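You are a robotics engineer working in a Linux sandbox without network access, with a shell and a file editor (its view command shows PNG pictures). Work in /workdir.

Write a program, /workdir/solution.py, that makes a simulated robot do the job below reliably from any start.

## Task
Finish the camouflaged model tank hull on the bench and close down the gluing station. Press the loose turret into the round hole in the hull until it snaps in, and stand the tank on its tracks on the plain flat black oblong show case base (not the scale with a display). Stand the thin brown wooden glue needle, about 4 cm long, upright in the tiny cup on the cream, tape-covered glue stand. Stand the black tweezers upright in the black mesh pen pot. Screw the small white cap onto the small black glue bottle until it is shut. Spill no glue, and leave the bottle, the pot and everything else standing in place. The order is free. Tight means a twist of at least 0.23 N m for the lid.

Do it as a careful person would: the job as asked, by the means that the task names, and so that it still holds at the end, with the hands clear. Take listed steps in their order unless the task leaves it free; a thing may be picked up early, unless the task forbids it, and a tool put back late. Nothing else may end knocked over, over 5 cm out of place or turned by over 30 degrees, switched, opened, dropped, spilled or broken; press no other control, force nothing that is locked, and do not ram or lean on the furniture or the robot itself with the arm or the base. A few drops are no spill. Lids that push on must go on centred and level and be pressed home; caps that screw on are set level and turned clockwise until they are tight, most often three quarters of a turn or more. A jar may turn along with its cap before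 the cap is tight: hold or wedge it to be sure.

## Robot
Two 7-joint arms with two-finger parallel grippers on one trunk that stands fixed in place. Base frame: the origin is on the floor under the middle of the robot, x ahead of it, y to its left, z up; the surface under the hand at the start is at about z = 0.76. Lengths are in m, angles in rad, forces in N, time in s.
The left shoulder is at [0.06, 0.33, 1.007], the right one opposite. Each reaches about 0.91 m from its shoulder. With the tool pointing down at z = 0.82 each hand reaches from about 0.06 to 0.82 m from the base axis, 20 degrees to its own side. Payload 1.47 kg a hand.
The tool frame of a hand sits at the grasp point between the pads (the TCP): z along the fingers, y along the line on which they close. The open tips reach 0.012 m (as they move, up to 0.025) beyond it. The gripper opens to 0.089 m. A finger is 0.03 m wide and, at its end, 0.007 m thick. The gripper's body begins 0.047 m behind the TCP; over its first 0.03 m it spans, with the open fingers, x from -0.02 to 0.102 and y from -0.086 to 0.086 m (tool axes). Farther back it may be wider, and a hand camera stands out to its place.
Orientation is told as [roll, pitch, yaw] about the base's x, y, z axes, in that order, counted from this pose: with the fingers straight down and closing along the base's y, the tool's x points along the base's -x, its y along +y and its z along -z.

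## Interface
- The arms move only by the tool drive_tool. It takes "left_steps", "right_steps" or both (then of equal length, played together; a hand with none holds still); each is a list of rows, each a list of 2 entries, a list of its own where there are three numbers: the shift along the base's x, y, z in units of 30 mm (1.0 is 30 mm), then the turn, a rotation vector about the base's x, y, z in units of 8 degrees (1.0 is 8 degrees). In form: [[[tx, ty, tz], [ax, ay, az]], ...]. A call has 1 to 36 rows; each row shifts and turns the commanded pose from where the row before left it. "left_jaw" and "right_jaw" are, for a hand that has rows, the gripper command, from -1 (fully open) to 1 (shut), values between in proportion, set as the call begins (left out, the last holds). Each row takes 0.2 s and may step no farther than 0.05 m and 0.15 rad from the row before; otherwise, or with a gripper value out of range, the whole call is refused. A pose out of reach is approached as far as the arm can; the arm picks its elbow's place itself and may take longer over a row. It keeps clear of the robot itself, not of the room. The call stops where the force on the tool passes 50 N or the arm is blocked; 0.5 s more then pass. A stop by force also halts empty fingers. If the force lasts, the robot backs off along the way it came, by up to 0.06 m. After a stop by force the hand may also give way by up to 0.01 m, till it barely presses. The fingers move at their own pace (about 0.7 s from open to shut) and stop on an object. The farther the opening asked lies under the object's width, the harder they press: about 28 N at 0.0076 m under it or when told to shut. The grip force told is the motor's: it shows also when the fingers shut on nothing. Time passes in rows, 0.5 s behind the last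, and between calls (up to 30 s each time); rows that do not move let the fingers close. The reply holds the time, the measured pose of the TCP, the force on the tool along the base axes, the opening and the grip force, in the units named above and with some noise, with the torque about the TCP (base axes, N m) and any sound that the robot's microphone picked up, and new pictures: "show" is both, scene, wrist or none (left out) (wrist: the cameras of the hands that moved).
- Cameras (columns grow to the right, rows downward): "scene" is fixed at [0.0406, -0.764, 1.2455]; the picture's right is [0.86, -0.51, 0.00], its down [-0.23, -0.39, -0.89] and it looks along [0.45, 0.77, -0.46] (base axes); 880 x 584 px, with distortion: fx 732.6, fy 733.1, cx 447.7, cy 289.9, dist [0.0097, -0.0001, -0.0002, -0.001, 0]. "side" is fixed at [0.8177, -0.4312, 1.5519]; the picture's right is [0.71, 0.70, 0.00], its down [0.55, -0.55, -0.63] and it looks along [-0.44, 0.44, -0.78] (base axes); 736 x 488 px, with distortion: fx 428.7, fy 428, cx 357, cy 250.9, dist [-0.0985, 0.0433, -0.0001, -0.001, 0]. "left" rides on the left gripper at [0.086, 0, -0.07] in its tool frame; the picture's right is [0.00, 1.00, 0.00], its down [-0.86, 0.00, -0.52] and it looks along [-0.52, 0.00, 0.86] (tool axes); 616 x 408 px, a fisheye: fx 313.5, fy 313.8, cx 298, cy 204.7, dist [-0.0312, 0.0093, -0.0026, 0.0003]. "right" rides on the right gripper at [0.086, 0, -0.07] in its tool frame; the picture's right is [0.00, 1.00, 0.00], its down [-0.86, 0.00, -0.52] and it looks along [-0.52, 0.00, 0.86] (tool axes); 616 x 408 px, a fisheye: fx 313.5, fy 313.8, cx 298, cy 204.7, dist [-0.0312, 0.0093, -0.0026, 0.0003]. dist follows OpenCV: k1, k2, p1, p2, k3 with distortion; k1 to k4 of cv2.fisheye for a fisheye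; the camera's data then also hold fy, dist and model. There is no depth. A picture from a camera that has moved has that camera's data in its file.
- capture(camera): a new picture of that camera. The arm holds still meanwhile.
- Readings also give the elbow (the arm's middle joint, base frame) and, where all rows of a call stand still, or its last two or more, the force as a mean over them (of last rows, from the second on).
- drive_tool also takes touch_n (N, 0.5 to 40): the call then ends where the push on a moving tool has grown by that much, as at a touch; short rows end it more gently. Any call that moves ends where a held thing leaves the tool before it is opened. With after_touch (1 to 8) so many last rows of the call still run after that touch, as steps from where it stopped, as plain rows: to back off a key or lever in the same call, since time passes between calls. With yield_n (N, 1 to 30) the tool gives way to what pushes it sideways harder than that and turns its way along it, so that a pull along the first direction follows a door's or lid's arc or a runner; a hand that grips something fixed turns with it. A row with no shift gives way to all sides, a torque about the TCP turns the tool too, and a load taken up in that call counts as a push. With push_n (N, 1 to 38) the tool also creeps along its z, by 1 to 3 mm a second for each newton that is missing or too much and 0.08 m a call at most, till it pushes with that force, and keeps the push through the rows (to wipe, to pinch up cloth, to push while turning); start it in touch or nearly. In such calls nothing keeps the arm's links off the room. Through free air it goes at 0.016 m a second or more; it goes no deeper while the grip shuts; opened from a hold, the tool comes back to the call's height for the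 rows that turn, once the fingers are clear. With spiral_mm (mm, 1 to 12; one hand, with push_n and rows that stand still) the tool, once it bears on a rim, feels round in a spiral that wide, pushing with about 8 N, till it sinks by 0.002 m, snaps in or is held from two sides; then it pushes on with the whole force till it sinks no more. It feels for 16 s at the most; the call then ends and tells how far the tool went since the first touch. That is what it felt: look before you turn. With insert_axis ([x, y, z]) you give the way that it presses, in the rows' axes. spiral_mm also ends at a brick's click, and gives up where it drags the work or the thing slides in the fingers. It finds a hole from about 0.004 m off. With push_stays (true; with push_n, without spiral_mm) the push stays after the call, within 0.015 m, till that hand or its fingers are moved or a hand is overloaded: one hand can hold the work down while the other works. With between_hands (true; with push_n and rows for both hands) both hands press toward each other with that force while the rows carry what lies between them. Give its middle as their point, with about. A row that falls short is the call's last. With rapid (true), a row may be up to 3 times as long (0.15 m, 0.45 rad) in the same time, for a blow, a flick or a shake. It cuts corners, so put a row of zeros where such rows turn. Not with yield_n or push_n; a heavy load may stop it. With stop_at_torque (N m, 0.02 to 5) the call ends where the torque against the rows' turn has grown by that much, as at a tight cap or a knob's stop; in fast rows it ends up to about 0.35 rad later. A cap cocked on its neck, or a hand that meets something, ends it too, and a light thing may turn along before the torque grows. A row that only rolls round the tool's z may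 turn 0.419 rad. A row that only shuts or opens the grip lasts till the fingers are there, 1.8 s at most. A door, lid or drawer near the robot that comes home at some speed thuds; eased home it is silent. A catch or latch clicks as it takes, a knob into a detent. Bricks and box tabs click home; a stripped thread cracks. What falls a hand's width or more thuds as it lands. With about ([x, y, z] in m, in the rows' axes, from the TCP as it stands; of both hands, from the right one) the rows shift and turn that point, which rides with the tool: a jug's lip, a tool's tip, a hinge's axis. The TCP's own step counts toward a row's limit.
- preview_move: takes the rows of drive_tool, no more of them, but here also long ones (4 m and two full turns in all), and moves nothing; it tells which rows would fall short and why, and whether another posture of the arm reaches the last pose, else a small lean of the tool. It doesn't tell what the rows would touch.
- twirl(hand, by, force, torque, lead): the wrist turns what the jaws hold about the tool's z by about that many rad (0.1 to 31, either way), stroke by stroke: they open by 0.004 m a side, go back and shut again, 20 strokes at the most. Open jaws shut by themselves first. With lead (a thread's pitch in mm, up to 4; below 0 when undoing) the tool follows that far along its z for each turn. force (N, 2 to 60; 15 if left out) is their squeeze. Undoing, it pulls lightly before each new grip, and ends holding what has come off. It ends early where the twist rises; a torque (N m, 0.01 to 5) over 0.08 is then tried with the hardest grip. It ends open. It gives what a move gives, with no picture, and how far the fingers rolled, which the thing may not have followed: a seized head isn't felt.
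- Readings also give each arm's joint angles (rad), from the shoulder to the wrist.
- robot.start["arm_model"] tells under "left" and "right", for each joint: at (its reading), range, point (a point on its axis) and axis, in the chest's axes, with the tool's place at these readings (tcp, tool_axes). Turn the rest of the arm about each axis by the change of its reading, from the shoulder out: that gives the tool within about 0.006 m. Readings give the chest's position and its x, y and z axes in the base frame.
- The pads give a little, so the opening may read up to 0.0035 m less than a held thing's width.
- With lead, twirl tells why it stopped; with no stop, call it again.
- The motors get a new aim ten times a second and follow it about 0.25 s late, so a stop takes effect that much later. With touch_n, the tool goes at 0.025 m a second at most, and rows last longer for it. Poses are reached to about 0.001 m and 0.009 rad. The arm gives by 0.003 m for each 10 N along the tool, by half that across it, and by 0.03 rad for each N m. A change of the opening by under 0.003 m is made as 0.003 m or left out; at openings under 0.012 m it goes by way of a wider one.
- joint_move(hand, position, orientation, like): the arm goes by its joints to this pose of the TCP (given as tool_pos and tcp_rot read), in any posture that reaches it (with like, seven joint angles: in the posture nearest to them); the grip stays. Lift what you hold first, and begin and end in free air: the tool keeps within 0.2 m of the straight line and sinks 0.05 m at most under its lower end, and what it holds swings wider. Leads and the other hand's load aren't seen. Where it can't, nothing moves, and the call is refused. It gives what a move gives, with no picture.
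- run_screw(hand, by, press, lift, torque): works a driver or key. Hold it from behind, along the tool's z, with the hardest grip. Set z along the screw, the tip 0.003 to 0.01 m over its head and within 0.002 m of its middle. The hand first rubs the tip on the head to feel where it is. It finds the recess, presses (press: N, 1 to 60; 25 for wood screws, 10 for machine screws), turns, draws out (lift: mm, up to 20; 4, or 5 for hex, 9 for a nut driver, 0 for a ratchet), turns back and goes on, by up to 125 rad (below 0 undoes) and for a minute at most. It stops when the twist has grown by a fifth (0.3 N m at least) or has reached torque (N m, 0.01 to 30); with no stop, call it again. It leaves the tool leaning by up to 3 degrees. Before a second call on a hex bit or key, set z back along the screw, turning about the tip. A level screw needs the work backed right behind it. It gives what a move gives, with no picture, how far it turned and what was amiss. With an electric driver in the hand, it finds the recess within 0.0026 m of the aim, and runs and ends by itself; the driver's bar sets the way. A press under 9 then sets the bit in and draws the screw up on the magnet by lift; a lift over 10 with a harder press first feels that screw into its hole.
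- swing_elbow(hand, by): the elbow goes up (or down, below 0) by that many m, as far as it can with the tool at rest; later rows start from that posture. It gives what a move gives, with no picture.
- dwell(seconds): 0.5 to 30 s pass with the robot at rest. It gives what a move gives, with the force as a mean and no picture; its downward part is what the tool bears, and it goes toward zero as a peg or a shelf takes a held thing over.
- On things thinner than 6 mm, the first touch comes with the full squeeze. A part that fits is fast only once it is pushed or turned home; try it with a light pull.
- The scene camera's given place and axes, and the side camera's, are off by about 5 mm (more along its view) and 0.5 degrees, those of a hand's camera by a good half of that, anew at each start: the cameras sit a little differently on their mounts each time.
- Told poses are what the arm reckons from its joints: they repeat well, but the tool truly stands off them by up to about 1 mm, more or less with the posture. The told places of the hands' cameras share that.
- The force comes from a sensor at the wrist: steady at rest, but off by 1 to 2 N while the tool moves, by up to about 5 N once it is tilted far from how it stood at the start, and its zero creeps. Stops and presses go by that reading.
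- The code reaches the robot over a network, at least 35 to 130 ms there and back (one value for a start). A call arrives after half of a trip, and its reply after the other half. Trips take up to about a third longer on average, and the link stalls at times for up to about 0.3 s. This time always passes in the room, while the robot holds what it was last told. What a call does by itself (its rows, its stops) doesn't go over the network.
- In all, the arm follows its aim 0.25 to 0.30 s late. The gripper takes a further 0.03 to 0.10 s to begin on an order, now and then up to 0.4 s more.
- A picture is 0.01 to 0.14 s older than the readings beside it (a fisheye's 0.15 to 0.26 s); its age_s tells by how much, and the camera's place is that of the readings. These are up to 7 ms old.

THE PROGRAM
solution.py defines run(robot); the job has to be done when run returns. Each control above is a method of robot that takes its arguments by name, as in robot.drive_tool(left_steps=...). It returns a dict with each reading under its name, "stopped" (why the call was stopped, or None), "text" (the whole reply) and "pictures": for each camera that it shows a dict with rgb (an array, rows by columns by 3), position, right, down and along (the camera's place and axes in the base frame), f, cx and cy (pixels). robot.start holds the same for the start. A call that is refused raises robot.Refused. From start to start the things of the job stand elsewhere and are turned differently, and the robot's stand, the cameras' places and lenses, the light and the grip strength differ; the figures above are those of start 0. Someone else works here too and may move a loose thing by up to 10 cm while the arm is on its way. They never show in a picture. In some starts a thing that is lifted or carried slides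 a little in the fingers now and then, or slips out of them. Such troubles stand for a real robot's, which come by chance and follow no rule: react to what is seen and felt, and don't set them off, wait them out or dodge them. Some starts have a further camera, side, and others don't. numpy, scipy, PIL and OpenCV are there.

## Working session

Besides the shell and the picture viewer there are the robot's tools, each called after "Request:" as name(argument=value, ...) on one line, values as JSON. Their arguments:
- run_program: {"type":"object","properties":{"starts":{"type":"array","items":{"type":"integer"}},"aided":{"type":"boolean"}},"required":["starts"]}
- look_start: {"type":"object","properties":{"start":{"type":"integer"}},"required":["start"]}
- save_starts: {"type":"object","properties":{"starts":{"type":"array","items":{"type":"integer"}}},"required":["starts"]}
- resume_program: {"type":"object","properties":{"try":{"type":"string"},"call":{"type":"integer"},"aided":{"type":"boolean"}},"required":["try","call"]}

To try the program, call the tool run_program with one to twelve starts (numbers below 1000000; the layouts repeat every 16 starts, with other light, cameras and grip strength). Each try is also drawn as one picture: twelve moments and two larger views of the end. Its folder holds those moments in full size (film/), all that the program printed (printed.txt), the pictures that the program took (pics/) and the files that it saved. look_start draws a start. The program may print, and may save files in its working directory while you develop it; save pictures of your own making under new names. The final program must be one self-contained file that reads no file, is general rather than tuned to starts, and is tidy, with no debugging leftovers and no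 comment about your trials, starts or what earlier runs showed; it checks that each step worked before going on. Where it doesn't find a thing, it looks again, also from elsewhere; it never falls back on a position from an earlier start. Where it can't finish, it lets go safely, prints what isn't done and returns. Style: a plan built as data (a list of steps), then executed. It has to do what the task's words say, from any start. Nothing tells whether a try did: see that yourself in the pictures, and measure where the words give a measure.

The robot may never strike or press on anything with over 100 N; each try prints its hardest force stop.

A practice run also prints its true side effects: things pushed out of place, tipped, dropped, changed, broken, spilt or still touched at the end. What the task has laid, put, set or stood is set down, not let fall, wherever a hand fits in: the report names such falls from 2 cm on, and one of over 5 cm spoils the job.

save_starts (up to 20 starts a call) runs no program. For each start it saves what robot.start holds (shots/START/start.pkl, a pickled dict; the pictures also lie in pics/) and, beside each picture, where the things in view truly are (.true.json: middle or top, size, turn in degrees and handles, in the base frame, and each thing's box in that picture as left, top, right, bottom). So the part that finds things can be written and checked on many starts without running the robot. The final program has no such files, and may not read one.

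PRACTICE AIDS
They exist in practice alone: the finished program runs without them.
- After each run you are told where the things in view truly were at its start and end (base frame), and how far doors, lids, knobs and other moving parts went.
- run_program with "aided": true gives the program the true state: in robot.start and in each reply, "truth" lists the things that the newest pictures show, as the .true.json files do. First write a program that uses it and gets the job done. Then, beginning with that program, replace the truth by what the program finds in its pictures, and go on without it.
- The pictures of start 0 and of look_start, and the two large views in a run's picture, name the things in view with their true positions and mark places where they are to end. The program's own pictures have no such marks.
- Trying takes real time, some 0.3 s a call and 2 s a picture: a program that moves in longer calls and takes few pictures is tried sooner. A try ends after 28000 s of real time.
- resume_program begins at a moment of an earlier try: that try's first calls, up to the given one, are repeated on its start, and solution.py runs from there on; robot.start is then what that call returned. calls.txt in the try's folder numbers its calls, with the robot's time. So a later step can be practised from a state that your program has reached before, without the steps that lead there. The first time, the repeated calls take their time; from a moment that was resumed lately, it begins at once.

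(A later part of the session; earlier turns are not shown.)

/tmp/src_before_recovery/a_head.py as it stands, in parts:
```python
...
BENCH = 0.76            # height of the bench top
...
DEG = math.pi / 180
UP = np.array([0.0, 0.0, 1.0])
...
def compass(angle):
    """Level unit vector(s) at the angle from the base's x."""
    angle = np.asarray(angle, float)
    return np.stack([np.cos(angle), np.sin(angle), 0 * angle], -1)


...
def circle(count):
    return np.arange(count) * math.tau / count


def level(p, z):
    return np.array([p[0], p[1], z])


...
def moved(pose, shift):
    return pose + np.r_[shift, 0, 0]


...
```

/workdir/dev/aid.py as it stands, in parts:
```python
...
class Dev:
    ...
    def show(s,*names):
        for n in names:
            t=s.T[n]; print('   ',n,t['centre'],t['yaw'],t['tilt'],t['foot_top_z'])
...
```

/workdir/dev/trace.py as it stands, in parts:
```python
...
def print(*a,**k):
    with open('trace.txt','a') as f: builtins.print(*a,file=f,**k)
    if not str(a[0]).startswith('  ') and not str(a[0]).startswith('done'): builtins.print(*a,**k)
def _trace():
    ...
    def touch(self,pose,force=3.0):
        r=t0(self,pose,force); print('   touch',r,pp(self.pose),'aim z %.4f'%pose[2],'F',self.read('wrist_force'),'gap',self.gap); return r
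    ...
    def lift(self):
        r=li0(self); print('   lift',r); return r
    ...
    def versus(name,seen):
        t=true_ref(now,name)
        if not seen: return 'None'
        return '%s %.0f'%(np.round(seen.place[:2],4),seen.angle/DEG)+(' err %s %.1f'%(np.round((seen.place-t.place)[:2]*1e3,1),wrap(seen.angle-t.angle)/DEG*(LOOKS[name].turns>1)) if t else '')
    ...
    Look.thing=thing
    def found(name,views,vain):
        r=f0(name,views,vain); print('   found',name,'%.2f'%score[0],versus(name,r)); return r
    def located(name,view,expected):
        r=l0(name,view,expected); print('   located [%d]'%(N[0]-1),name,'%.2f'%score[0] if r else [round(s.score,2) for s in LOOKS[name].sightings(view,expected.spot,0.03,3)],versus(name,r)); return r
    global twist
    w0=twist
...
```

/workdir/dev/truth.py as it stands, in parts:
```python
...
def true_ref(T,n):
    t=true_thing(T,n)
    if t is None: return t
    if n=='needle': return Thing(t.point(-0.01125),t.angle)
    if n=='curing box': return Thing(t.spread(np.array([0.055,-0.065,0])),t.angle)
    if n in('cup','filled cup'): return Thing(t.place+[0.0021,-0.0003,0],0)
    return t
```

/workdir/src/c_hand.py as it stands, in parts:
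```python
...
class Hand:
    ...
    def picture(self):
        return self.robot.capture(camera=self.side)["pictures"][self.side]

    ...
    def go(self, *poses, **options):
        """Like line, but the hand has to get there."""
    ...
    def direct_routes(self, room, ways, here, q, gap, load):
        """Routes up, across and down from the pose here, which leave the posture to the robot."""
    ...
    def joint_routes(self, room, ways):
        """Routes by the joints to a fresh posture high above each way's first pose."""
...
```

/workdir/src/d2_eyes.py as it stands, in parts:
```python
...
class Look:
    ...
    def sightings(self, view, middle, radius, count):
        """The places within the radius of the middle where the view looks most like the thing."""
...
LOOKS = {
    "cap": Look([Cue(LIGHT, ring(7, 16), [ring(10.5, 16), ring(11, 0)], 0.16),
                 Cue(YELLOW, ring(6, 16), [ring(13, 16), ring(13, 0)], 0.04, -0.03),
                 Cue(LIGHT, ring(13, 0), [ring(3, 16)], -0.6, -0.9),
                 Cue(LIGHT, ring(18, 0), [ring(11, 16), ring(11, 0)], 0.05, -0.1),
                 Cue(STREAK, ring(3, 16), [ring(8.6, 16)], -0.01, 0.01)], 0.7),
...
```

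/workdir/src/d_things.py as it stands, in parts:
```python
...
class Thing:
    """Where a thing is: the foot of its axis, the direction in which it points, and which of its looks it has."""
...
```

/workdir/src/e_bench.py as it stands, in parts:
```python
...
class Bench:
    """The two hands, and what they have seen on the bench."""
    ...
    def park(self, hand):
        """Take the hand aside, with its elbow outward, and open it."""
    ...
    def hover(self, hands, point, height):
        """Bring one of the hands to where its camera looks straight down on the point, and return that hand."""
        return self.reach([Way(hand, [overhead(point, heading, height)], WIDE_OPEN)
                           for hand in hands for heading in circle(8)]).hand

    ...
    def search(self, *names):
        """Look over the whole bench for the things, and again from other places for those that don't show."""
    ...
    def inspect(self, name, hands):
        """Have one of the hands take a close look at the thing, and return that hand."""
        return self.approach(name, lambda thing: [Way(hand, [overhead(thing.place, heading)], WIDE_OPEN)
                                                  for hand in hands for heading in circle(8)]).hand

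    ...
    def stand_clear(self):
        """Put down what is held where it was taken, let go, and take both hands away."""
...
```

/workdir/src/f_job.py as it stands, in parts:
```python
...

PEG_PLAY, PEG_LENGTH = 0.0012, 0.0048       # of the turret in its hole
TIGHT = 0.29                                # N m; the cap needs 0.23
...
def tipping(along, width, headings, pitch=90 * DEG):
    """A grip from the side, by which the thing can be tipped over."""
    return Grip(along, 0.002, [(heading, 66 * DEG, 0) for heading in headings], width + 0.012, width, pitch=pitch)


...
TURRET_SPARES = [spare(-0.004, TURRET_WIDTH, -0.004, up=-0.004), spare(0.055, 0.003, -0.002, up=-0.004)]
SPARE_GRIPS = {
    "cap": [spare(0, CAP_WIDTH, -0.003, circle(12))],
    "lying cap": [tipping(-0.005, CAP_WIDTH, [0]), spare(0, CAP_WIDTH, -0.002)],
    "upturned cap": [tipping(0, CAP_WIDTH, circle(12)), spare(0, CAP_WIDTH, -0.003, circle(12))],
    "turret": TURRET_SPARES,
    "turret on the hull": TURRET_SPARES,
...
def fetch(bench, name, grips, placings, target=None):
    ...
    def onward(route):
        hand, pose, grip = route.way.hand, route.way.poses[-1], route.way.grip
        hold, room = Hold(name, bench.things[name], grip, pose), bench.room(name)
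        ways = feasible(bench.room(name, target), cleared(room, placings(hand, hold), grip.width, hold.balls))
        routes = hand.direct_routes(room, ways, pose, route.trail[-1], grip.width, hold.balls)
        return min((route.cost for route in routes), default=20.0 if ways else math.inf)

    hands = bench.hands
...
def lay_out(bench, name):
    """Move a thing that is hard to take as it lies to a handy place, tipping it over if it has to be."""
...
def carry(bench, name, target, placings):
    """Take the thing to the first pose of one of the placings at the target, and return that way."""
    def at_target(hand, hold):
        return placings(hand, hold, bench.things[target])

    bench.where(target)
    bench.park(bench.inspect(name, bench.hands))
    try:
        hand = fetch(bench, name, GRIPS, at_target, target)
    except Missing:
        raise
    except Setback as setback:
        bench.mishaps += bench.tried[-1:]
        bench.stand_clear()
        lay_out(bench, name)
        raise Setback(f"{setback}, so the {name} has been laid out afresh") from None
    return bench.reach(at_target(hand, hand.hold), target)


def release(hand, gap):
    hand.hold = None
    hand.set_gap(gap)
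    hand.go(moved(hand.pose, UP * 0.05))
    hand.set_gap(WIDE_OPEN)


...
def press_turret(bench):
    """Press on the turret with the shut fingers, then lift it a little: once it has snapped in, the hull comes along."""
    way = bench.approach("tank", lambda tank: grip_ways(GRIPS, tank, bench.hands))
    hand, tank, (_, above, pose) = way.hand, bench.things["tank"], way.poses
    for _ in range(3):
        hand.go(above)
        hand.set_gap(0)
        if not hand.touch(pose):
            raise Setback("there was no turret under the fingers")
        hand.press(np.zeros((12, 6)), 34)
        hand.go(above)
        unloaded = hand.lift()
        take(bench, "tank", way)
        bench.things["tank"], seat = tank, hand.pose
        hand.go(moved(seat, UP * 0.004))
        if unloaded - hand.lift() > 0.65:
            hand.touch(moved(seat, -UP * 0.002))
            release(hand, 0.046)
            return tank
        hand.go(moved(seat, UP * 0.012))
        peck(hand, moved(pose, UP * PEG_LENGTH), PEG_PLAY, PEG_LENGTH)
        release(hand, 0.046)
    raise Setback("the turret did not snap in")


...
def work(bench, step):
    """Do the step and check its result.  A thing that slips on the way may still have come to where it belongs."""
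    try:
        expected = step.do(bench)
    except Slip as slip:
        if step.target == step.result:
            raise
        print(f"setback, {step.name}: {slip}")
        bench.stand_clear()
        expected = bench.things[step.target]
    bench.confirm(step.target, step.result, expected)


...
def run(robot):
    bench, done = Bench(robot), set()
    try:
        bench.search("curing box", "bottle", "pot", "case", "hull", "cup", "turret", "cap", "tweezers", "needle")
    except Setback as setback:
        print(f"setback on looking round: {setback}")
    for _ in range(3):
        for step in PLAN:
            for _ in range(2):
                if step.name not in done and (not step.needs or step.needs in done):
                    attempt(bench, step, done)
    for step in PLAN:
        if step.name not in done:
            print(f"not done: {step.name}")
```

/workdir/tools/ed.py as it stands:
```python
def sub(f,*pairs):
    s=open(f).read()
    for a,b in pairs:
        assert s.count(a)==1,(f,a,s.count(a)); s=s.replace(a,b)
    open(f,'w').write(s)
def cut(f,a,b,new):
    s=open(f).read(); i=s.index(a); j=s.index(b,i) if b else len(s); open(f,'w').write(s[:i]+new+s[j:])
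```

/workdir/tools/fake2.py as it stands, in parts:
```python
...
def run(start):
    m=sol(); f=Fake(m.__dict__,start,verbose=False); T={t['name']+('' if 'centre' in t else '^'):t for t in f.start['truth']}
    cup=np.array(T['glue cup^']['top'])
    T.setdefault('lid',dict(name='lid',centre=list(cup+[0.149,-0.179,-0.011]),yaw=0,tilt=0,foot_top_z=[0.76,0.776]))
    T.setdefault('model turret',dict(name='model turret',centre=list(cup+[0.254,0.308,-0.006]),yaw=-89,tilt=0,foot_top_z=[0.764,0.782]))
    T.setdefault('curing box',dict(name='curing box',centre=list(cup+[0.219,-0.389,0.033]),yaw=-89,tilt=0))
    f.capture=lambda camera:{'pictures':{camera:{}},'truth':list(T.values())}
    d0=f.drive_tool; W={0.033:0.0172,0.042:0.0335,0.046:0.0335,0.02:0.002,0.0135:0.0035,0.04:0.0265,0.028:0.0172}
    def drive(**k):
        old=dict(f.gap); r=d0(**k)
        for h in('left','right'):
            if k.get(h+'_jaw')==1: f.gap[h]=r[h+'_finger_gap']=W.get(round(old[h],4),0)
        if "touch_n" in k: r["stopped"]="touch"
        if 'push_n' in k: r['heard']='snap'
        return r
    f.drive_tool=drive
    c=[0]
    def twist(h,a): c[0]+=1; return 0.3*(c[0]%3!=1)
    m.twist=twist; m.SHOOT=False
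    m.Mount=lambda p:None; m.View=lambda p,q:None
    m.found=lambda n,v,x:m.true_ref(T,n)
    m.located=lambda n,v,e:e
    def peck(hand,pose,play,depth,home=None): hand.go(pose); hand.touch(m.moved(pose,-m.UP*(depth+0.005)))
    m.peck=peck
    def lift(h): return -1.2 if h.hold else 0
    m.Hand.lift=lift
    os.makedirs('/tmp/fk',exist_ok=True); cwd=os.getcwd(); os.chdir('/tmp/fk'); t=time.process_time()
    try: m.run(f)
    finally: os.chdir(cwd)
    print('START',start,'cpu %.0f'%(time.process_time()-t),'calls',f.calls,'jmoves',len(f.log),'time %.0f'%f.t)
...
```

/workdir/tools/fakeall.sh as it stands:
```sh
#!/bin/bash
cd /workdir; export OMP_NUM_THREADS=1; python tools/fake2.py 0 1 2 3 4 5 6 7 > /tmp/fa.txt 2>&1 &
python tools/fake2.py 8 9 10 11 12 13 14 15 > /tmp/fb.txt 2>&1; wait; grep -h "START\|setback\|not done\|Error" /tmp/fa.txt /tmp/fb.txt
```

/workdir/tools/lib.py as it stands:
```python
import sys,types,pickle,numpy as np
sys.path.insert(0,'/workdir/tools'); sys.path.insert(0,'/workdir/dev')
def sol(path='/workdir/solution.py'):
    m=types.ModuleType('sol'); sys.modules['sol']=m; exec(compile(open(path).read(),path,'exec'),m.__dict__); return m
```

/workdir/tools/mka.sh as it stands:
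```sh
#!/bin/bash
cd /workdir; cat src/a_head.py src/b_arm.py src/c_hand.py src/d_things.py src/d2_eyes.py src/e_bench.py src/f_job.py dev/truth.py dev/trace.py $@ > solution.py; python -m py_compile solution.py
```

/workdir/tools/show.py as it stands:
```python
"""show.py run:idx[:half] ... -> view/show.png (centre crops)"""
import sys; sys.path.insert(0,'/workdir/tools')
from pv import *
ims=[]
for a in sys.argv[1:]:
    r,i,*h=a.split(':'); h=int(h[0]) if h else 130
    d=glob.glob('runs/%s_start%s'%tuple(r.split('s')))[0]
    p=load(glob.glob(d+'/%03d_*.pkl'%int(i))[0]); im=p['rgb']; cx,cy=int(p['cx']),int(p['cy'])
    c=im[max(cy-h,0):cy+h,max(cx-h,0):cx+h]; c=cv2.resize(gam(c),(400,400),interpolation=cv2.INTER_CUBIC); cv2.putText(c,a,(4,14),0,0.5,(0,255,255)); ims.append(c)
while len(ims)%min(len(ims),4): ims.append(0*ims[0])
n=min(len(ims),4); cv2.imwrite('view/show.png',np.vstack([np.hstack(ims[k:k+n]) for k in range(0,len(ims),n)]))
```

```bash
cd /workdir && python - <<'EOF'
import sys; sys.path.insert(0,'tools')
from ed import *
sub('src/f_job.py',
('''PEG_PLAY, PEG_LENGTH = ''','''CAP_WIDTH, TURRET_WIDTH = 0.0172, 0.0335
PEG_PLAY, PEG_LENGTH = '''),
('''        bench.mishaps += bench.tried[-1:]
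''',''),
('''        hand.go(moved(seat, UP * 0.004))
        if unloaded - hand.lift() > 0.65:
            hand.touch(moved(seat, -UP * 0.002))
            release(hand, 0.046)
            return tank
        hand.go(moved(seat, UP * 0.012))
''','''        hand.go(moved(seat, UP * 0.01))
        if unloaded - hand.lift() > 0.65:
            hand.touch(moved(seat, -UP * 0.002))
            release(hand, 0.046)
            return tank
'''),
('''    """Do the step and check its result.  A thing that slips on the way may still have come to where it belongs."""''',
 '''    """Do the step and check its result.

    A thing that slips on the way may still have come to where it belongs; only with the turret, that doesn't show.
    """'''),
('''        if step.target == step.result:
            raise''','''        if step.result == "tank":
            raise'''),
('''            for _ in range(2):
                if step.name''','''            for _ in range(3):
                if step.name'''))
sub('dev/trace.py',
('''    def found(name,views,vain):
        r=f0(name,views,vain); print('   found',name,'%.2f'%score[0],versus(name,r)); return r
    def located(name,view,expected):
        r=l0(name,view,expected); print('   located [%d]'%(N[0]-1),name,'%.2f'%score[0] if r else [round(s.score,2) for s in LOOKS[name].sightings(view,expected.spot,0.03,3)],versus(name,r)); return r
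''','''    def base(forms): return min(forms,key=len)
    def found(forms,views,room,vain):
        r=f0(forms,views,room,vain); print('   found',r.form if r else forms,'%.2f'%score[0],versus(base(forms),r)); return r
    def located(forms,view,expected):
        r=l0(forms,view,expected); print('   located [%d]'%(N[0]-1),r.form if r else forms,'%.2f'%score[0] if r else [[round(s.score,2) for s in LOOKS[n].sightings(view,expected.spot,0.03,3)] for n in forms],versus(base(forms),r)); return r
    global handy_places
    h0=handy_places
    def handy_places(b,n):
        t=time.process_time(); r=h0(b,n); print('   handy cpu %.1f'%(time.process_time()-t),[(round(float(c),1),*np.round(x.place[:2],2).tolist(),round(x.angle/DEG)) for c,x in r[:6]]); return r
'''))
sub('tools/fake2.py',
('''    m.found=lambda n,v,x:m.true_ref(T,n)
    m.located=lambda n,v,e:e''','''    m.found=lambda n,v,r,x:m.replace(m.true_ref(T,n[0]),form=n[0])
    m.located=lambda n,v,e:e
    m.bareness=lambda v:(lambda p:0*p[...,0]+0.06)'''),
("0.028:0.0172}","0.028:0.0172,0.0252:0.0172}"))
EOF
tools/mka.sh && time tools/fakeall.sh
```

```text
START 0 cpu 30 calls 202 jmoves 53 time 385
setback, stand the tweezers in the pen pot: the fingers shut to 0.0000 m, which is not the tweezers
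setback, stand the tweezers in the pen pot: the fingers shut to 0.0000 m, which is not the tweezers
setback, stand the tweezers in the pen pot: the fingers shut to 0.0000 m, which is not the tweezers
START 1 cpu 60 calls 248 jmoves 57 time 451
START 2 cpu 38 calls 185 jmoves 39 time 361
START 3 cpu 33 calls 172 jmoves 27 time 328
START 4 cpu 28 calls 186 jmoves 40 time 362
START 5 cpu 35 calls 172 jmoves 28 time 337
START 6 cpu 27 calls 162 jmoves 21 time 320
START 7 cpu 26 calls 181 jmoves 34 time 346
START 8 cpu 22 calls 192 jmoves 42 time 359
START 9 cpu 32 calls 179 jmoves 35 time 342
START 10 cpu 33 calls 174 jmoves 30 time 336
START 11 cpu 30 calls 187 jmoves 40 time 359
START 12 cpu 34 calls 172 jmoves 27 time 335
START 13 cpu 22 calls 181 jmoves 36 time 352
START 14 cpu 29 calls 176 jmoves 32 time 341
START 15 cpu 20 calls 175 jmoves 29 time 332
real	4m40.656s
user	8m13.915s
sys	0m6.438s
```

```bash
cd /workdir && rm -f /tmp/fk/trace.txt; export OMP_NUM_THREADS=1; python tools/fake2.py 1 >/dev/null; grep -n -i "tweez\|handy\|pot" /tmp/fk/trace.txt | cut -c1-220; grep -i "tweez" runs/030_start1/trace.txt | cut -c1-200
```

```text
36:   reach ('tweezers',) right [ 0.2539 -0.1989  0.8261] [135.  31.] ->  cost 0.0 cpu 0.1 t 129
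38:   handy cpu 3.3 [(1.9, 0.23, -0.17, 127), (1.9, 0.23, -0.17, 172), (2.1, 0.23, -0.17, 217), (2.1, 0.29, -0.19, 127), (2.2, 0.23, -0.17, 307), (2.3, 0.23, -0.17, 262)]
39:   reach ('tweezers',) left [ 0.2323 -0.1344  0.8261] [262.  31.] -> [ 0.2291 -0.1571  0.7852] [262.   0.] cost 4.0 cpu 1.9 t 141
42:setback, stand the tweezers in the pen pot: the fingers shut to 0.0000 m, which is not the tweezers
44:   reach ('tweezers',) right [ 0.265  -0.172   0.8261] [180.  31.] ->  cost 0.0 cpu 0.1 t 166
46:   handy cpu 4.3 [(1.8, 0.23, -0.17, 172), (1.9, 0.23, -0.17, 127), (2.0, 0.23, -0.17, 217), (2.1, 0.29, -0.19, 127), (2.3, 0.23, -0.23, 172), (2.3, 0.23, -0.17, 307)]
47:   reach ('tweezers',) left [ 0.2323 -0.1344  0.8261] [262.  31.] -> [ 0.2256 -0.1819  0.7852] [262.   0.] cost 4.0 cpu 2.9 t 182
50:setback, stand the tweezers in the pen pot: the fingers shut to 0.0000 m, which is not the tweezers
52:   reach ('tweezers',) right [ 0.2539 -0.1451  0.8261] [225.  31.] ->  cost 0.0 cpu 0.3 t 206
54:   handy cpu 4.9 [(1.8, 0.23, -0.17, 172), (1.9, 0.23, -0.17, 217), (2.0, 0.23, -0.17, 127), (2.2, 0.23, -0.23, 172), (2.2, 0.29, -0.19, 127), (2.3, 0.23, -0.17, 307)]
55:   reach ('tweezers',) left [ 0.2323 -0.1344  0.8261] [262.  31.] -> [ 0.2221 -0.2067  0.7852] [262.   0.] cost 4.0 cpu 2.2 t 219
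58:setback, stand the tweezers in the pen pot: the fingers shut to 0.0000 m, which is not the tweezers
103:   reach ('tweezers',) right [ 0.227  -0.134   0.8261] [270.  31.] ->  cost 0.0 cpu 0.1 t 393
105:   reach ('pot',) right [ 0.638  -0.283   0.8711] [270.  31.] ->  cost 0.5 cpu 0.1 t 400
106:   reach ('tweezers',) right [ 0.2217 -0.2096  0.8261] [82. 31.] -> [ 0.2205 -0.2183  0.7877] [82. 12.] cost 0.0 cpu 0.4 t 411
109:   reach ('pot',) right [ 0.6423 -0.3235  0.9963] [150. -66.] -> [ 0.6518 -0.329   0.8823] [150. -66.] cost 0.0 cpu 0.1 t 430
112:done: stand the tweezers in the pen potgrep: runs/030_start1/trace.txt: No such file or directory
```

```bash
cd /workdir && cat > /tmp/dbg.py <<'EOF'

def _dbg():
    global plan_routes
    p0=plan_routes
    def plan_routes(room,work,ways,then=None):
        def th(r):
            c=then(r); print('      route',r.way.hand.side,r.by_joints,np.round(r.way.poses[-1][3:]/DEG),'%.1f + %.1f'%(r.cost,c)); return c
        try: return p0(room,work,ways,th if then and then.__name__=='onward' else then)
        except Setback: print('      FAIL',len(ways),np.round(ways[0].poses[0],3),[np.round(h.pose,2) for h in (ways[0].hand,ways[0].hand.other)]); raise
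_dbg()
EOF
tools/mka.sh /tmp/dbg.py; rm -f /tmp/fk/trace.txt; export OMP_NUM_THREADS=1; python tools/fake2.py 1 >/dev/null; n=$(grep -n "done: screw" /tmp/fk/trace.txt | cut -d: -f1); sed -n "$n,$((n+30))p" /tmp/fk/trace.txt | cut -c1-200; echo ...; n=$(grep -n "done: stand the tank" /tmp/fk/trace.txt | cut -d: -f1); sed -n "$n,$((n+22))p" /tmp/fk/trace.txt | cut -c1-200
```

```text
done: screw the cap tight
   reach () left [0.3  0.44 1.12] [225.  31.] ->  cost 0.0 cpu 0.1 t 126
   reach ('tweezers',) right [ 0.2539 -0.1989  0.8261] [135.  31.] ->  cost 0.0 cpu 0.1 t 129
   reach () right [ 0.3  -0.44  1.12] [90. 31.] ->  cost 0.0 cpu 0.1 t 132
      route left True [262.   0.] 3.0 + 20.0
      route left True [262.   0.] 3.0 + 20.0
      route right True [82. 12.] 3.0 + 20.0
      route right True [82. 25.] 3.9 + 20.0
      route left True [262.   0.] 4.5 + 20.0
      route right True [82. 38.] 5.4 + 20.0
      route left True [262. -12.] 5.4 + 20.0
      route left True [262. -12.] 5.4 + 20.0
      FAIL 8 [ 0.6   -0.321  0.826  0.     0.541] [array([ 0.3 ,  0.44,  1.12, -2.36,  0.54]), array([ 0.3 , -0.44,  1.12,  1.57,  0.54])]
   handy cpu 3.8 [(1.9, 0.23, -0.17, 127), (1.9, 0.23, -0.17, 172), (2.1, 0.23, -0.17, 217), (2.1, 0.29, -0.19, 127), (2.2, 0.23, -0.17, 307), (2.3, 0.23, -0.17, 262)]
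      route left True [262.   0.] 6.5 + 2.5
      route left True [262.   0.] 6.5 + 2.5
      route left True [262.   0.] 6.5 + 2.5
      route left True [262.   0.] 6.5 + 2.5
      route left True [262.   0.] 6.5 + 2.6
      route left True [262.   0.] 6.5 + 2.6
      route left True [262.   0.] 6.9 + 3.5
      route right True [262.  15.] 6.9 + 3.5
      route left True [262.  15.] 6.9 + 2.5
      route left True [262.  15.] 6.9 + 2.5
      route left True [262.  15.] 7.0 + 2.5
      route left True [262.  15.] 7.0 + 2.5
      route left True [262.  15.] 7.0 + 2.6
      route left True [262.  15.] 7.0 + 2.6
   reach ('tweezers',) left [ 0.2323 -0.1344  0.8261] [262.  31.] -> [ 0.2291 -0.1571  0.7852] [262.   0.] cost 4.0 cpu 2.1 t 141
   touch True [ 0.2291 -0.1571  0.7812] [-98.  -0.] aim z 0.7812 F [0 0 0] gap 0.010799999999999999
   shut left 0.0 [ 0.2291 -0.1571  0.7817] [-98.  -0.] F [0 0 0]
...
done: stand the tank on the show case base
   reach () left [0.3  0.44 1.12] [90. 31.] ->  cost 0.0 cpu 0.1 t 389
   reach ('tweezers',) right [ 0.227  -0.134   0.8261] [270.  31.] ->  cost 0.0 cpu 0.1 t 393
   reach () right [ 0.3  -0.44  1.12] [270.  31.] ->  cost 0.0 cpu 0.1 t 396
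      route right True [82. 12.] 2.8 + 20.0
      route left True [262.   0.] 3.1 + 20.0
      route left True [262.   0.] 3.1 + 20.0
      route right True [82. 25.] 3.7 + 20.0
      route left True [262.   0.] 4.5 + 20.0
      route right True [82. 38.] 5.2 + 20.0
      route left True [262. -12.] 5.5 + 20.0
      route left True [262. -12.] 5.5 + 20.0
   reach ('pot',) right [ 0.638  -0.283   0.8711] [270.  31.] ->  cost 0.5 cpu 0.1 t 400
      route right True [82. 12.] 3.2 + 20.0
      route right True [82. 25.] 4.1 + 20.0
      route right True [82. 38.] 5.5 + 20.0
   reach ('tweezers',) right [ 0.2217 -0.2096  0.8261] [82. 31.] -> [ 0.2205 -0.2183  0.7877] [82. 12.] cost 0.0 cpu 0.4 t 411
   touch True [ 0.2205 -0.2183  0.7837] [82. 12.] aim z 0.7837 F [0 0 0] gap 0.020000000000000004
   shut right 0.002 [ 0.2205 -0.2183  0.7842] [82. 12.] F [0 0 0]
   reach ('pot',) right [ 0.6423 -0.3235  0.9963] [150. -66.] -> [ 0.6518 -0.329   0.8823] [150. -66.] cost 0.0 cpu 0.1 t 430
   touch True [ 0.6518 -0.329   0.8723] [150. -66.] aim z 0.8723 F [0 0 0] gap 0.002
   reach () right [ 0.6    -0.321   0.9531] [ 0. 31.] ->  cost 0.0 cpu 0.2 t 448
done: stand the tweezers in the pen pot
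```

```bash
cd /workdir && python - <<'EOF'
import sys; sys.path.insert(0,'tools')
from ed import *
sub('src/f_job.py',
('''        routes = hand.direct_routes(room, ways, pose, route.trail[-1], grip.width, hold.balls)
        return min((route.cost for route in routes), default=20.0 if ways else math.inf)
''','''        direct = hand.direct_routes(room, ways, pose, route.trail[-1], grip.width, hold.balls)
        return (0 if direct else 15) + min((route.cost for route in direct or hand.joint_routes(room, ways)), default=math.inf)
'''))
EOF
cat > /tmp/x.py <<'EOF'

# ---- development: tip things over by the truth, to see how they look
def TT(p): return {t['name']+('' if 'centre' in t else '^'):t for t in p['state']['truth'] or []}
TN={'cap':'lid','tweezers':'black tweezers','needle':'glue needle','turret':'model turret','tank':'model tank hull'}
def views_of(bench,name,point):
    hand=bench.hover(bench.hands,level(point,BENCH)+[0.06,0.05,0],0.32); T=TT(hand.picture()); t=T.get(TN[name])
    print('REST',name,t and {k:v for k,v in t.items() if k not in('name','box','handles')})
    if t:
        for k in range(2):
            bench.hover([hand],level(t['centre'],BENCH),0.17).picture(); bench.mishaps.append(bench.tried[-1])
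    bench.stand_clear(); return t
def run(robot):
    global located
    bench=Bench(robot)
    bench.search("curing box", "bottle", "pot", "case", "hull", "cup", "turret", "cap", "tweezers", "needle")
    l1=located
    def step(name,form=None,tip=None):
        global located
        if form: 
            bench.things[name].form=form; located=lambda f,v,e:e
        else: located=l1; bench.park(bench.inspect(name,bench.hands))
        form=bench.things[name].form; keep=SPARE_GRIPS[form]
        if tip: SPARE_GRIPS[form]=[tip]
        try:
            lay_out(bench,name); bench.stand_clear(); th=bench.things[name]; print('LAID',name,np.round(th.place,3),round(th.angle/DEG))
            t=views_of(bench,name,th.place)
        except Setback as e:
            print('setback',name,e); bench.stand_clear(); t=None
        SPARE_GRIPS[form]=keep
        return t
    def put(name,t,angle,along=0,z=BENCH): bench.things[name]=Thing(level(t['centre'],z)+along*compass(angle),angle)
    t=step('cap')
    t=step('cap',tip=tipping(0,CAP_WIDTH,circle(12)))
    for form in('lying cap','upturned cap','lying cap'):
        if t: put('cap',t,bench.things['cap'].angle); t=step('cap',form)
    t=step('needle'); t=step('tweezers')
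    t=step('turret',tip=TURRET_SPARES[1])
    t=step('turret',tip=tipping(-0.002,TURRET_WIDTH,[math.pi],108*DEG))
    if t:
        a=bench.things['turret'].angle; put('turret',t,a,-0.026); t=step('turret','upturned turret')
EOF
tools/mka.sh /tmp/x.py
```

```text
(no output)
```

Request:
run_program(starts=[31], aided=true)

```text
start 31: the program ran to its end; ended at 488 s after 292 calls; force stops 1, the hardest at 50 N; side effects: turret tipped; picture: runs/046_start31/film.png
truly, at the start (base frame, m): model tank hull middle [0.426, 0.087, 0.771], turned -79.0 degrees; case top [0.28, 0.229, 0.772], turned 91.0 degrees; glue needle middle [0.273, 0.125, 0.762], turned -90.0 degrees; glue cup top [0.331, -0.041, 0.779], turned -90.0 degrees; black tweezers middle [0.278, -0.301, 0.764], turned -85.0 degrees; pen pot top [0.552, -0.252, 0.764], turned 14.0 degrees; lens glue bottle middle [0.396, -0.309, 0.796], turned -72.0 degrees; curing box power switch middle [0.495, -0.365, 0.866], turned to 8.0 degrees (shut 8.0, open -8.0); curing box start button middle [0.495, -0.49, 0.867], slid to -0.0 (shut 0.0, open 0.004); pen pot middle [0.552, -0.252, 0.809], turned 14.0 degrees; curing box middle [0.55, -0.43, 0.812], turned -90.0 degrees; lid middle [0.48, -0.22, 0.768], turned -90.0 degrees; curing box drawer middle [0.499, -0.43, 0.782], slid to 0.0 (shut 0.0, open 0.15); used foil sheet middle [0.36, -0.212, 0.76], its own corners [[0.309, -0.193, 0.76], [0.323, -0.251, 0.76], [0.41, -0.231, 0.76], [0.397, -0.172, 0.76]], 100% lying open; model stowage box middle [0.405, 0.03, 0.761], turned 20.0 degrees; foil snippet middle [0.416, 0.008, 0.76], its own corners [[0.408, 0.017, 0.76], [0.406, 0.001, 0.76], [0.424, -0.001, 0.76], [0.426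, 0.015, 0.76]], 100% lying open
truly, at the end (base frame, m): model tank hull middle [0.426, 0.087, 0.771], turned -79.0 degrees; case top [0.28, 0.229, 0.772], turned 91.0 degrees; glue needle middle [0.273, 0.123, 0.762], turned -90.0 degrees; glue cup top [0.331, -0.041, 0.779], turned -90.0 degrees; black tweezers middle [0.337, -0.33, 0.764], turned -86.0 degrees; pen pot top [0.552, -0.252, 0.764], turned 14.0 degrees; lens glue bottle middle [0.396, -0.309, 0.796], turned -72.0 degrees; curing box start button middle [0.495, -0.49, 0.867], slid to -0.0 (shut 0.0, open 0.004); curing box power switch middle [0.495, -0.365, 0.866], turned to 8.0 degrees (shut 8.0, open -8.0); nearly empty bag of model parts middle [0.325, 0.354, 0.765]; black tweezers leaf middle [0.341, -0.321, 0.764], turned to -0.0 degrees (shut 0.0, open 2.0); curing box middle [0.55, -0.43, 0.812], turned -90.0 degrees; curing box drawer middle [0.499, -0.43, 0.782], slid to 0.0 (shut 0.0, open 0.15); curing box cord middle [0.367, -0.624, 0.775]; dusting brush middle [0.462, 0.345, 0.765], turned -86.0 degrees; show case middle [0.28, 0.229, 0.766], turned 91.0 degrees
truly, parts that move: curing box power switch turns from 8 (shut) to -8 (open) degrees: 8 at the start, 8 to 8 on the way, 8 at the end; curing box start button slides from 0 (shut) to 4 (open) mm: -0 at the start, -0 to -0 on the way, -0 at the end; curing box drawer slides from 0 (shut) to 150 (open) mm: 0 at the start, 0 to 0 on the way, 0 at the end; zero button slides from 0 (shut) to 4 (open) mm: -0 at the start, -0 to -0 on the way, -0 at the end; count button slides from 0 (shut) to 5 (open) mm: -0 at the start, -0 to -0 on the way, -0 at the end; black tweezers leaf turns from 0 (shut) to 2 (open) degrees: -0 at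 the start, -0 to 1.9 on the way, -0 at the end; fume fan switch turns from 8 (shut) to -8 (open) degrees: 8 at the start, 8 to 8 on the way, 8 at the end; fan rotor turns from 0 (shut) to 360 (open) degrees: 0 at the start, 0 to 0 on the way, 0 at the end
LAID cap [ 0.459 -0.14   0.76 ] 0
REST cap {'centre': [0.459, -0.14, 0.768], 'size': [0.018, 0.018, 0.016], 'yaw': -89.0, 'tilt': 0, 'foot_top_z': [0.76, 0.776]}
LAID cap [ 0.463 -0.141  0.76 ] -90
REST cap {'centre': [0.468, -0.149, 0.769], 'size': [0.018, 0.018, 0.016], 'yaw': -179.0, 'tilt': 89, 'foot_top_z': [0.756, 0.781]}
LAID cap [ 0.457 -0.14   0.76 ] -90
REST cap None
setback needle the fingers shut to 0.0000 m, which is not the needle
LAID tweezers [ 0.34 -0.33  0.76] -85
REST tweezers None
LAID turret [0.691 0.331 0.76 ] -89
REST turret {'centre': [0.691, 0.305, 0.769], 'size': [0.036, 0.105, 0.018], 'yaw': 1.0, 'tilt': 0, 'foot_top_z': [0.76, 0.778]}
LAID turret [0.691 0.33  0.76 ] 135
REST turret {'centre': [0.669, 0.375, 0.769], 'size': [0.036, 0.105, 0.018], 'yaw': 24.0, 'tilt': 180, 'foot_top_z': [0.76, 0.778]}
LAID turret [0.691 0.33  0.76 ] 270
REST turret {'centre': [0.681, 0.303, 0.769], 'size': [0.036, 0.105, 0.018], 'yaw': 157.0, 'tilt': 180, 'foot_top_z': [0.76, 0.778]}
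```

```bash
cd /workdir; sed -n '24,$p' runs/046_start31/trace.txt | cut -c1-210
```

```text
   reach ('cap',) right [ 0.4412 -0.2213  0.8261] [ 0. 31.] ->  cost 0.0 cpu 0.2 t 68
   located [10] cap 1.00 [ 0.48   -0.2201] 0 err [-0.  -0.1] 0.0
   reach () right [ 0.3  -0.44  1.12] [225.  31.] ->  cost 0.0 cpu 0.2 t 75
   handy cpu 5.7 [(2.8, 0.46, -0.14, 0), (2.8, 0.46, -0.14, 90), (2.8, 0.46, -0.14, 180), (2.8, 0.46, -0.14, 270), (2.8, 0.46, -0.14, 45), (2.8, 0.46, -0.14, 135)]
   reach ('cap',) right [ 0.461  -0.1872  0.8261] [300.  31.] -> [ 0.4788 -0.2181  0.7891] [300.  35.] cost 5.2 cpu 2.7 t 87
   located [11] cap 1.00 [ 0.4804 -0.2203] 0 err [ 0.4 -0.3] 0.0
   touch True [ 0.4804 -0.217   0.7892] [-60.  35.] aim z 0.7851 F [-0.5  0.3  0.9] gap 0.025
   shut right 0.0172 [ 0.48   -0.2171  0.7925] [-60.  35.] F [-0.3  0.2  0.6]
   reach () right [ 0.4585 -0.1374  0.8285] [-60.  35.] -> [ 0.4585 -0.1374  0.7935] [-60.  35.] cost 2.8 cpu 0.2 t 97
   touch True [ 0.4575 -0.1375  0.7924] [-60.  35.] aim z 0.7785 F [-0.5  0.5  0.1] gap 0.0172
   reach () right [ 0.3  -0.44  1.12] [270.  31.] ->  cost 0.0 cpu 0.1 t 107
LAID cap [ 0.459 -0.14   0.76 ] 0
   reach () right [ 0.4921 -0.0632  0.9761] [315.  31.] ->  cost 0.0 cpu 0.2 t 111
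      [12 t=111] lid: [0.48, -0.22, 0.768] -90.0 -> [0.459, -0.14, 0.768] -89.0 tilt 0
REST cap {'centre': [0.459, -0.14, 0.768], 'size': [0.018, 0.018, 0.016], 'yaw': -89.0, 'tilt': 0, 'foot_top_z': [0.76, 0.776]}
   reach () right [ 0.4321 -0.1131  0.8261] [315.  31.] ->  cost 0.0 cpu 0.1 t 113
   reach () right [ 0.421  -0.14    0.8261] [ 0. 31.] ->  cost 0.0 cpu 0.1 t 116
   reach () right [ 0.3  -0.44  1.12] [225.  31.] ->  cost 0.0 cpu 0.1 t 123
   reach ('cap',) right [ 0.459  -0.1021  0.8261] [270.  31.] ->  cost 0.0 cpu 0.3 t 127
   located [15] cap 1.00 [ 0.4596 -0.1395] 0 err [0.6 0.5] 0.0
   reach () right [ 0.3  -0.44  1.12] [270.  31.] ->  cost 0.0 cpu 0.2 t 131
   handy cpu 4.1 [(1.9, 0.46, -0.14, 315), (1.9, 0.46, -0.14, 45), (1.9, 0.46, -0.14, 135), (1.9, 0.46, -0.14, 225), (2.0, 0.46, -0.14, 90), (2.0, 0.46, -0.14, 180)]
   reach ('cap',) right [ 0.4595 -0.1015  0.8261] [270.  31.] -> [ 0.4596 -0.1225  0.7858] [270.  66.] cost 1.0 cpu 0.4 t 139
   located [16] cap 1.00 [ 0.4595 -0.1395] 0 err [0.5 0.5] 0.0
   touch False [ 0.4607 -0.1231  0.7858] [-90.  66.] aim z 0.7858 F [-1.   1.2  0.5] gap 0.0296
   shut right 0.0175 [ 0.4607 -0.1231  0.7858] [-90.  66.] F [-0.8  1.2  0.4]
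   reach () right [ 0.4601 -0.1658  0.8214] [-90. -24.] -> [ 0.4601 -0.1658  0.7864] [-90. -24.] cost 2.2 cpu 0.3 t 151
   touch True [ 0.4627 -0.1665  0.7893] [-90. -24.] aim z 0.7714 F [0.3 0.5 0.8] gap 0.0175
   reach () right [ 0.3  -0.44  1.12] [315.  31.] ->  cost 0.0 cpu 0.2 t 160
LAID cap [ 0.463 -0.141  0.76 ] -90
   reach () right [ 0.4958 -0.0639  0.9761] [315.  31.] ->  cost 0.0 cpu 0.2 t 164
      [17 t=164] lid: [0.459, -0.14, 0.768] -89.0 -> [0.468, -0.149, 0.769] -179.0 tilt 89
REST cap {'centre': [0.468, -0.149, 0.769], 'size': [0.018, 0.018, 0.016], 'yaw': -179.0, 'tilt': 89, 'foot_top_z': [0.756, 0.781]}
   reach () right [ 0.468  -0.111   0.8261] [270.  31.] ->  cost 0.0 cpu 0.1 t 167
   reach () right [ 0.4949 -0.1221  0.8261] [225.  31.] ->  cost 0.0 cpu 0.1 t 174
   reach () right [ 0.3  -0.44  1.12] [225.  31.] ->  cost 0.0 cpu 0.2 t 182
   handy cpu 1.2 [(3.3, 0.46, -0.14, -90), (3.9, 0.46, -0.14, 225), (4.0, 0.46, -0.14, 0), (4.9, 0.64, -0.17, -45), (5.0, 0.46, -0.14, 180), (5.1, 0.46, -0.14, 45)]
   reach ('cap',) right [ 0.4679 -0.111   0.8261] [-90.  31.] -> [ 0.4679 -0.127   0.7858] [-90.  66.] cost 1.0 cpu 2.0 t 189
   touch False [ 0.4666 -0.1273  0.7855] [-90.  66.] aim z 0.7858 F [-0.8  0.8  0.6] gap 0.0293
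   shut right 0.0175 [ 0.4665 -0.1272  0.7855] [-90.  66.] F [-0.7  0.5  1.1]
   reach () right [ 0.4601 -0.1655  0.8268] [-90. -24.] -> [ 0.4601 -0.1655  0.7918] [-90. -24.] cost 3.4 cpu 0.2 t 200
   touch True [ 0.4574 -0.165   0.7909] [-90. -23.] aim z 0.7768 F [ 0.6  0.1 -0.2] gap 0.0175
   reach () right [ 0.3  -0.44  1.12] [225.  31.] ->  cost 0.0 cpu 0.2 t 212
LAID cap [ 0.457 -0.14   0.76 ] -90
   reach () right [ 0.4904 -0.0628  0.9761] [315.  31.] ->  cost 0.0 cpu 0.1 t 216
REST cap None
   reach () right [ 0.3  -0.44  1.12] [270.  31.] ->  cost 0.0 cpu 0.1 t 220
   reach ('needle',) left [0.2889 0.151  0.8261] [225.  31.] ->  cost 0.0 cpu 0.4 t 227
   located [22] needle 1.00 [0.261  0.1243] -0 err [-0.8 -0.7] -0.2
   reach () left [0.3  0.44 1.12] [225.  31.] ->  cost 0.0 cpu 0.2 t 231
   handy cpu 3.6 [(2.9, 0.26, 0.06, 225), (3.4, 0.26, 0.06, 0), (3.5, 0.33, 0.13, 225), (4.0, 0.33, 0.13, 45), (4.1, 0.32, 0.06, 0), (4.1, 0.33, 0.13, 0)]
   reach ('needle',) left [0.299  0.1242 0.8261] [180.  31.] -> [0.261  0.1243 0.7852] [180.   0.] cost 4.0 cpu 3.4 t 241
   located [23] needle 0.97 [0.2608 0.1258] -0 err [-0.9  0.8] -0.4
   touch True [0.2612 0.1258 0.7854] [180.   0.] aim z 0.7812 F [0.6 0.3 1.4] gap 0.0117
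   shut left 0.0 [0.262  0.1242 0.7874] [180.   0.] F [-0.3 -0.2  5.8]
setback needle the fingers shut to 0.0000 m, which is not the needle
   reach () left [0.3  0.44 1.12] [225.  31.] ->  cost 0.0 cpu 0.2 t 256
   reach ('tweezers',) right [ 0.281  -0.2653  0.8261] [270.  31.] ->  cost 0.0 cpu 0.3 t 261
   located [24] tweezers 0.90 [ 0.2804 -0.3007] -85 err [2.4 0.3] -0.1
   reach () right [ 0.3  -0.44  1.12] [270.  31.] ->  cost 0.0 cpu 0.1 t 265
   handy cpu 1.2 [(4.6, 0.34, -0.33, -85), (4.7, 0.36, -0.45, -85), (5.0, 0.34, -0.33, 95), (6.2, 0.25, 0.0, -85), (6.2, 0.47, -0.09, 230), (6.2, 0.25, 0.0, 95)]
   reach ('tweezers',) right [ 0.2771 -0.2629  0.8261] [-85.  31.] -> [ 0.2772 -0.2636  0.7891] [-85.  35.] cost 5.2 cpu 7.0 t 277
   located [25] tweezers 0.94 [ 0.2805 -0.3011] -85 err [ 2.5 -0.1] -0.1
   touch True [ 0.2786 -0.2649  0.7891] [-85.  36.] aim z 0.7851 F [-0.2  0.6  1.4] gap 0.0109
   shut right 0.0035 [ 0.2786 -0.265   0.789 ] [-85.  36.] F [-0.4  0.3  0.8]
   reach () right [ 0.3369 -0.294   0.8245] [-85.  36.] -> [ 0.3369 -0.294   0.7895] [-85.  36.] cost 4.7 cpu 0.1 t 286
   touch True [ 0.3366 -0.2938  0.7891] [-85.  36.] aim z 0.7745 F [-0.8  0.6  0.7] gap 0.0035
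   reach () right [ 0.3  -0.44  1.12] [270.  31.] ->  cost 0.0 cpu 0.1 t 296
LAID tweezers [ 0.34 -0.33  0.76] -85
   reach () right [ 0.3996 -0.2419  0.9761] [270.  31.] ->  cost 0.0 cpu 0.2 t 299
REST tweezers None
   reach () right [ 0.3  -0.44  1.12] [270.  31.] ->  cost 0.0 cpu 0.1 t 302
   reach ('turret',) left [0.6107 0.3047 0.8301] [270.  31.] ->  cost 0.0 cpu 0.3 t 307
      [27 t=307] black tweezers: [0.278, -0.301, 0.764] -85.0 -> [0.337, -0.33, 0.764] -86.0 tilt 0
   located [27] turret 0.93 [0.6101 0.2677] -179 err [-0.9  0.3] -0.4
   reach () left [0.3  0.44 1.12] [270.  31.] ->  cost 0.0 cpu 0.1 t 311
   handy cpu 1.2 [(3.7, 0.69, 0.33, -89), (4.0, 0.42, 0.21, 91), (4.1, 0.42, 0.21, -134), (4.3, 0.63, 0.06, -89), (4.4, 0.69, 0.33, -44), (4.4, 0.63, 0.06, -44)]
   reach ('turret',) left [0.5721 0.2673 0.8301] [ 1. 31.] -> [0.5551 0.2671 0.7852] [1. 0.] cost 4.0 cpu 1.7 t 321
   located [28] turret 0.95 [0.6111 0.267 ] -179 err [ 0.1 -0.4] -0.4
   touch True [0.5554 0.2658 0.7892] [0. 0.] aim z 0.7812 F [0.1 0.6 1.6] gap 0.0113
   shut left 0.0027 [0.5553 0.2658 0.7911] [0. 0.] F [0.  0.3 0.9]
   reach () left [0.6906 0.2742 0.8196] [90.  0.] -> [0.6906 0.2742 0.7846] [90.  0.] cost 3.8 cpu 0.2 t 333
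   touch True [0.6918 0.2754 0.7867] [90.  1.] aim z 0.7696 F [0.5 0.1 0.6] gap 0.0027
   reach () left [0.3  0.44 1.12] [135.  31.] ->  cost 0.0 cpu 0.2 t 346
LAID turret [0.691 0.331 0.76 ] -89
   reach () left [0.7244 0.3545 0.9761] [45. 31.] ->  cost 0.0 cpu 0.2 t 350
      [29 t=350] model turret: [0.585, 0.267, 0.773] -89.0 -> [0.691, 0.305, 0.769] 1.0 tilt 0
REST turret {'centre': [0.691, 0.305, 0.769], 'size': [0.036, 0.105, 0.018], 'yaw': 1.0, 'tilt': 0, 'foot_top_z': [0.76, 0.778]}
   reach () left [0.6641 0.2781 0.8261] [45. 31.] ->  cost 0.0 cpu 0.1 t 352
   reach () left [0.653  0.305  0.8261] [ 0. 31.] ->  cost 0.0 cpu 0.1 t 355
   reach () left [0.3  0.44 1.12] [45. 31.] ->  cost 0.0 cpu 0.1 t 360
   reach ('turret',) left [0.6533 0.3313 0.8261] [ 0. 31.] ->  cost 0.0 cpu 0.2 t 366
   located [32] turret 0.99 [0.6917 0.3293] -90 err [ 1.1 -1.7] -0.9
   reach () left [0.3  0.44 1.12] [225.  31.] ->  cost 0.0 cpu 0.2 t 375
   handy cpu 1.2 [(2.8, 0.69, 0.33, -90), (3.4, 0.69, 0.33, -45), (4.9, 0.69, 0.08, -90), (4.9, 0.69, 0.08, 90), (5.0, 0.69, 0.27, -90), (5.0, 0.69, 0.27, 90)]
   reach ('turret',) left [0.6918 0.2913 0.8301] [90. 31.] -> [0.6917 0.3143 0.7898] [90. 66.] cost 0.3 cpu 0.8 t 386
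   located [33] turret 0.99 [0.692  0.3304] -90 err [ 1.5 -0.6] -0.8
   touch False [0.6921 0.3157 0.7908] [90. 65.] aim z 0.7898 F [1.  0.2 0.6] gap 0.0456
   shut left 0.0343 [0.6918 0.3155 0.7908] [90. 65.] F [0.7 0.  0.6]
   reach () left [0.6687 0.3513 0.8286] [135. -43.] -> [0.6687 0.3513 0.7936] [135. -43.] cost 4.0 cpu 0.2 t 398
   touch True [0.6698 0.3508 0.8026] [135. -43.] aim z 0.7786 F [0.6 0.4 0.3] gap 0.0343
   reach () left [0.3  0.44 1.12] [135.  31.] ->  cost 0.0 cpu 0.2 t 411
LAID turret [0.691 0.33  0.76 ] 135
   reach () left [0.7243 0.3527 0.9761] [45. 31.] ->  cost 0.0 cpu 0.2 t 416
      [34 t=416] model turret: [0.691, 0.305, 0.769] 1.0 -> [0.669, 0.375, 0.769] 24.0 tilt 180
REST turret {'centre': [0.669, 0.375, 0.769], 'size': [0.036, 0.105, 0.018], 'yaw': 24.0, 'tilt': 180, 'foot_top_z': [0.76, 0.778]}
   reach () left [0.6421 0.3481 0.8261] [45. 31.] ->  cost 0.0 cpu 0.1 t 418
   reach () left [0.631  0.375  0.8261] [ 0. 31.] ->  cost 0.0 cpu 0.1 t 422
   reach () left [0.3  0.44 1.12] [135.  31.] ->  cost 0.0 cpu 0.2 t 430
   handy cpu 0.4 [(4.3, 0.69, 0.33, 270), (6.3, 0.69, 0.08, 225), (6.4, 0.69, 0.08, 180), (6.5, 0.69, 0.08, 450), (6.7, 0.68, 0.44, 270), (6.8, 0.69, 0.08, 270)]
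   reach ('turret',) left [0.6605 0.3834 0.8261] [315.  31.] -> [0.6903 0.3539 0.7812] [315.   0.] cost 4.0 cpu 3.4 t 444
   touch True [0.69   0.3551 0.7942] [-45.   0.] aim z 0.7772 F [0.1 0.3 0.8] gap 0.0421
   shut left 0.0195 [0.6903 0.3543 0.7988] [-45.   0.] F [-0.1  0.6  0.8]
   reach () left [0.69   0.3337 0.8223] [90.  0.] -> [0.69   0.3337 0.7873] [90.  0.] cost 4.3 cpu 0.1 t 458
   touch True [0.6911 0.3336 0.7986] [90.  0.] aim z 0.7723 F [0.3 0.4 0.9] gap 0.0195
   reach () left [0.3  0.44 1.12] [90. 31.] ->  cost 0.0 cpu 0.1 t 467
LAID turret [0.691 0.33  0.76 ] 270
   reach () left [0.7242 0.3529 0.9761] [45. 31.] ->  cost 0.0 cpu 0.2 t 471
      [38 t=471] model turret: [0.669, 0.375, 0.769] 24.0 -> [0.681, 0.303, 0.769] 157.0 tilt 180
REST turret {'centre': [0.681, 0.303, 0.769], 'size': [0.036, 0.105, 0.018], 'yaw': 157.0, 'tilt': 180, 'foot_top_z': [0.76, 0.778]}
   reach () left [0.681  0.265  0.8261] [90. 31.] ->  cost 0.0 cpu 0.1 t 474
   reach () left [0.6541 0.3299 0.8261] [315.  31.] ->  cost 0.0 cpu 0.2 t 484
   reach () left [0.3  0.44 1.12] [270.  31.] ->  cost 0.0 cpu 0.2 t 488
```

```bash
cd /workdir && awk '{print substr($0,1,230)}' runs/046_start31/calls.txt | grep -n -i -B6 -A3 "force\b.*stop\|stopped by force\|50 N" | head -40; grep -n "24[0-9]\.\|25[0-3]\." runs/046_start31/calls.txt | cut -c1-200 | head -14; python tools/show.py 046s31:18:60 046s31:19:60 046s31:20:60 046s31:21:100 046s31:35:110 046s31:36:110 046s31:39:110 046s31:40:110
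```

```text
140:140 241.4 s drive_tool
141:141 241.4 s capture
142:142 243.1 s drive_tool
143:143 244.7 s drive_tool
144:144 247.4 s drive_tool
145:145 248.2 s drive_tool
146:146 249.1 s drive_tool
147:147 250.6 s drive_tool
148:148 251.7 s drive_tool
149:149 251.9 s preview_move
```

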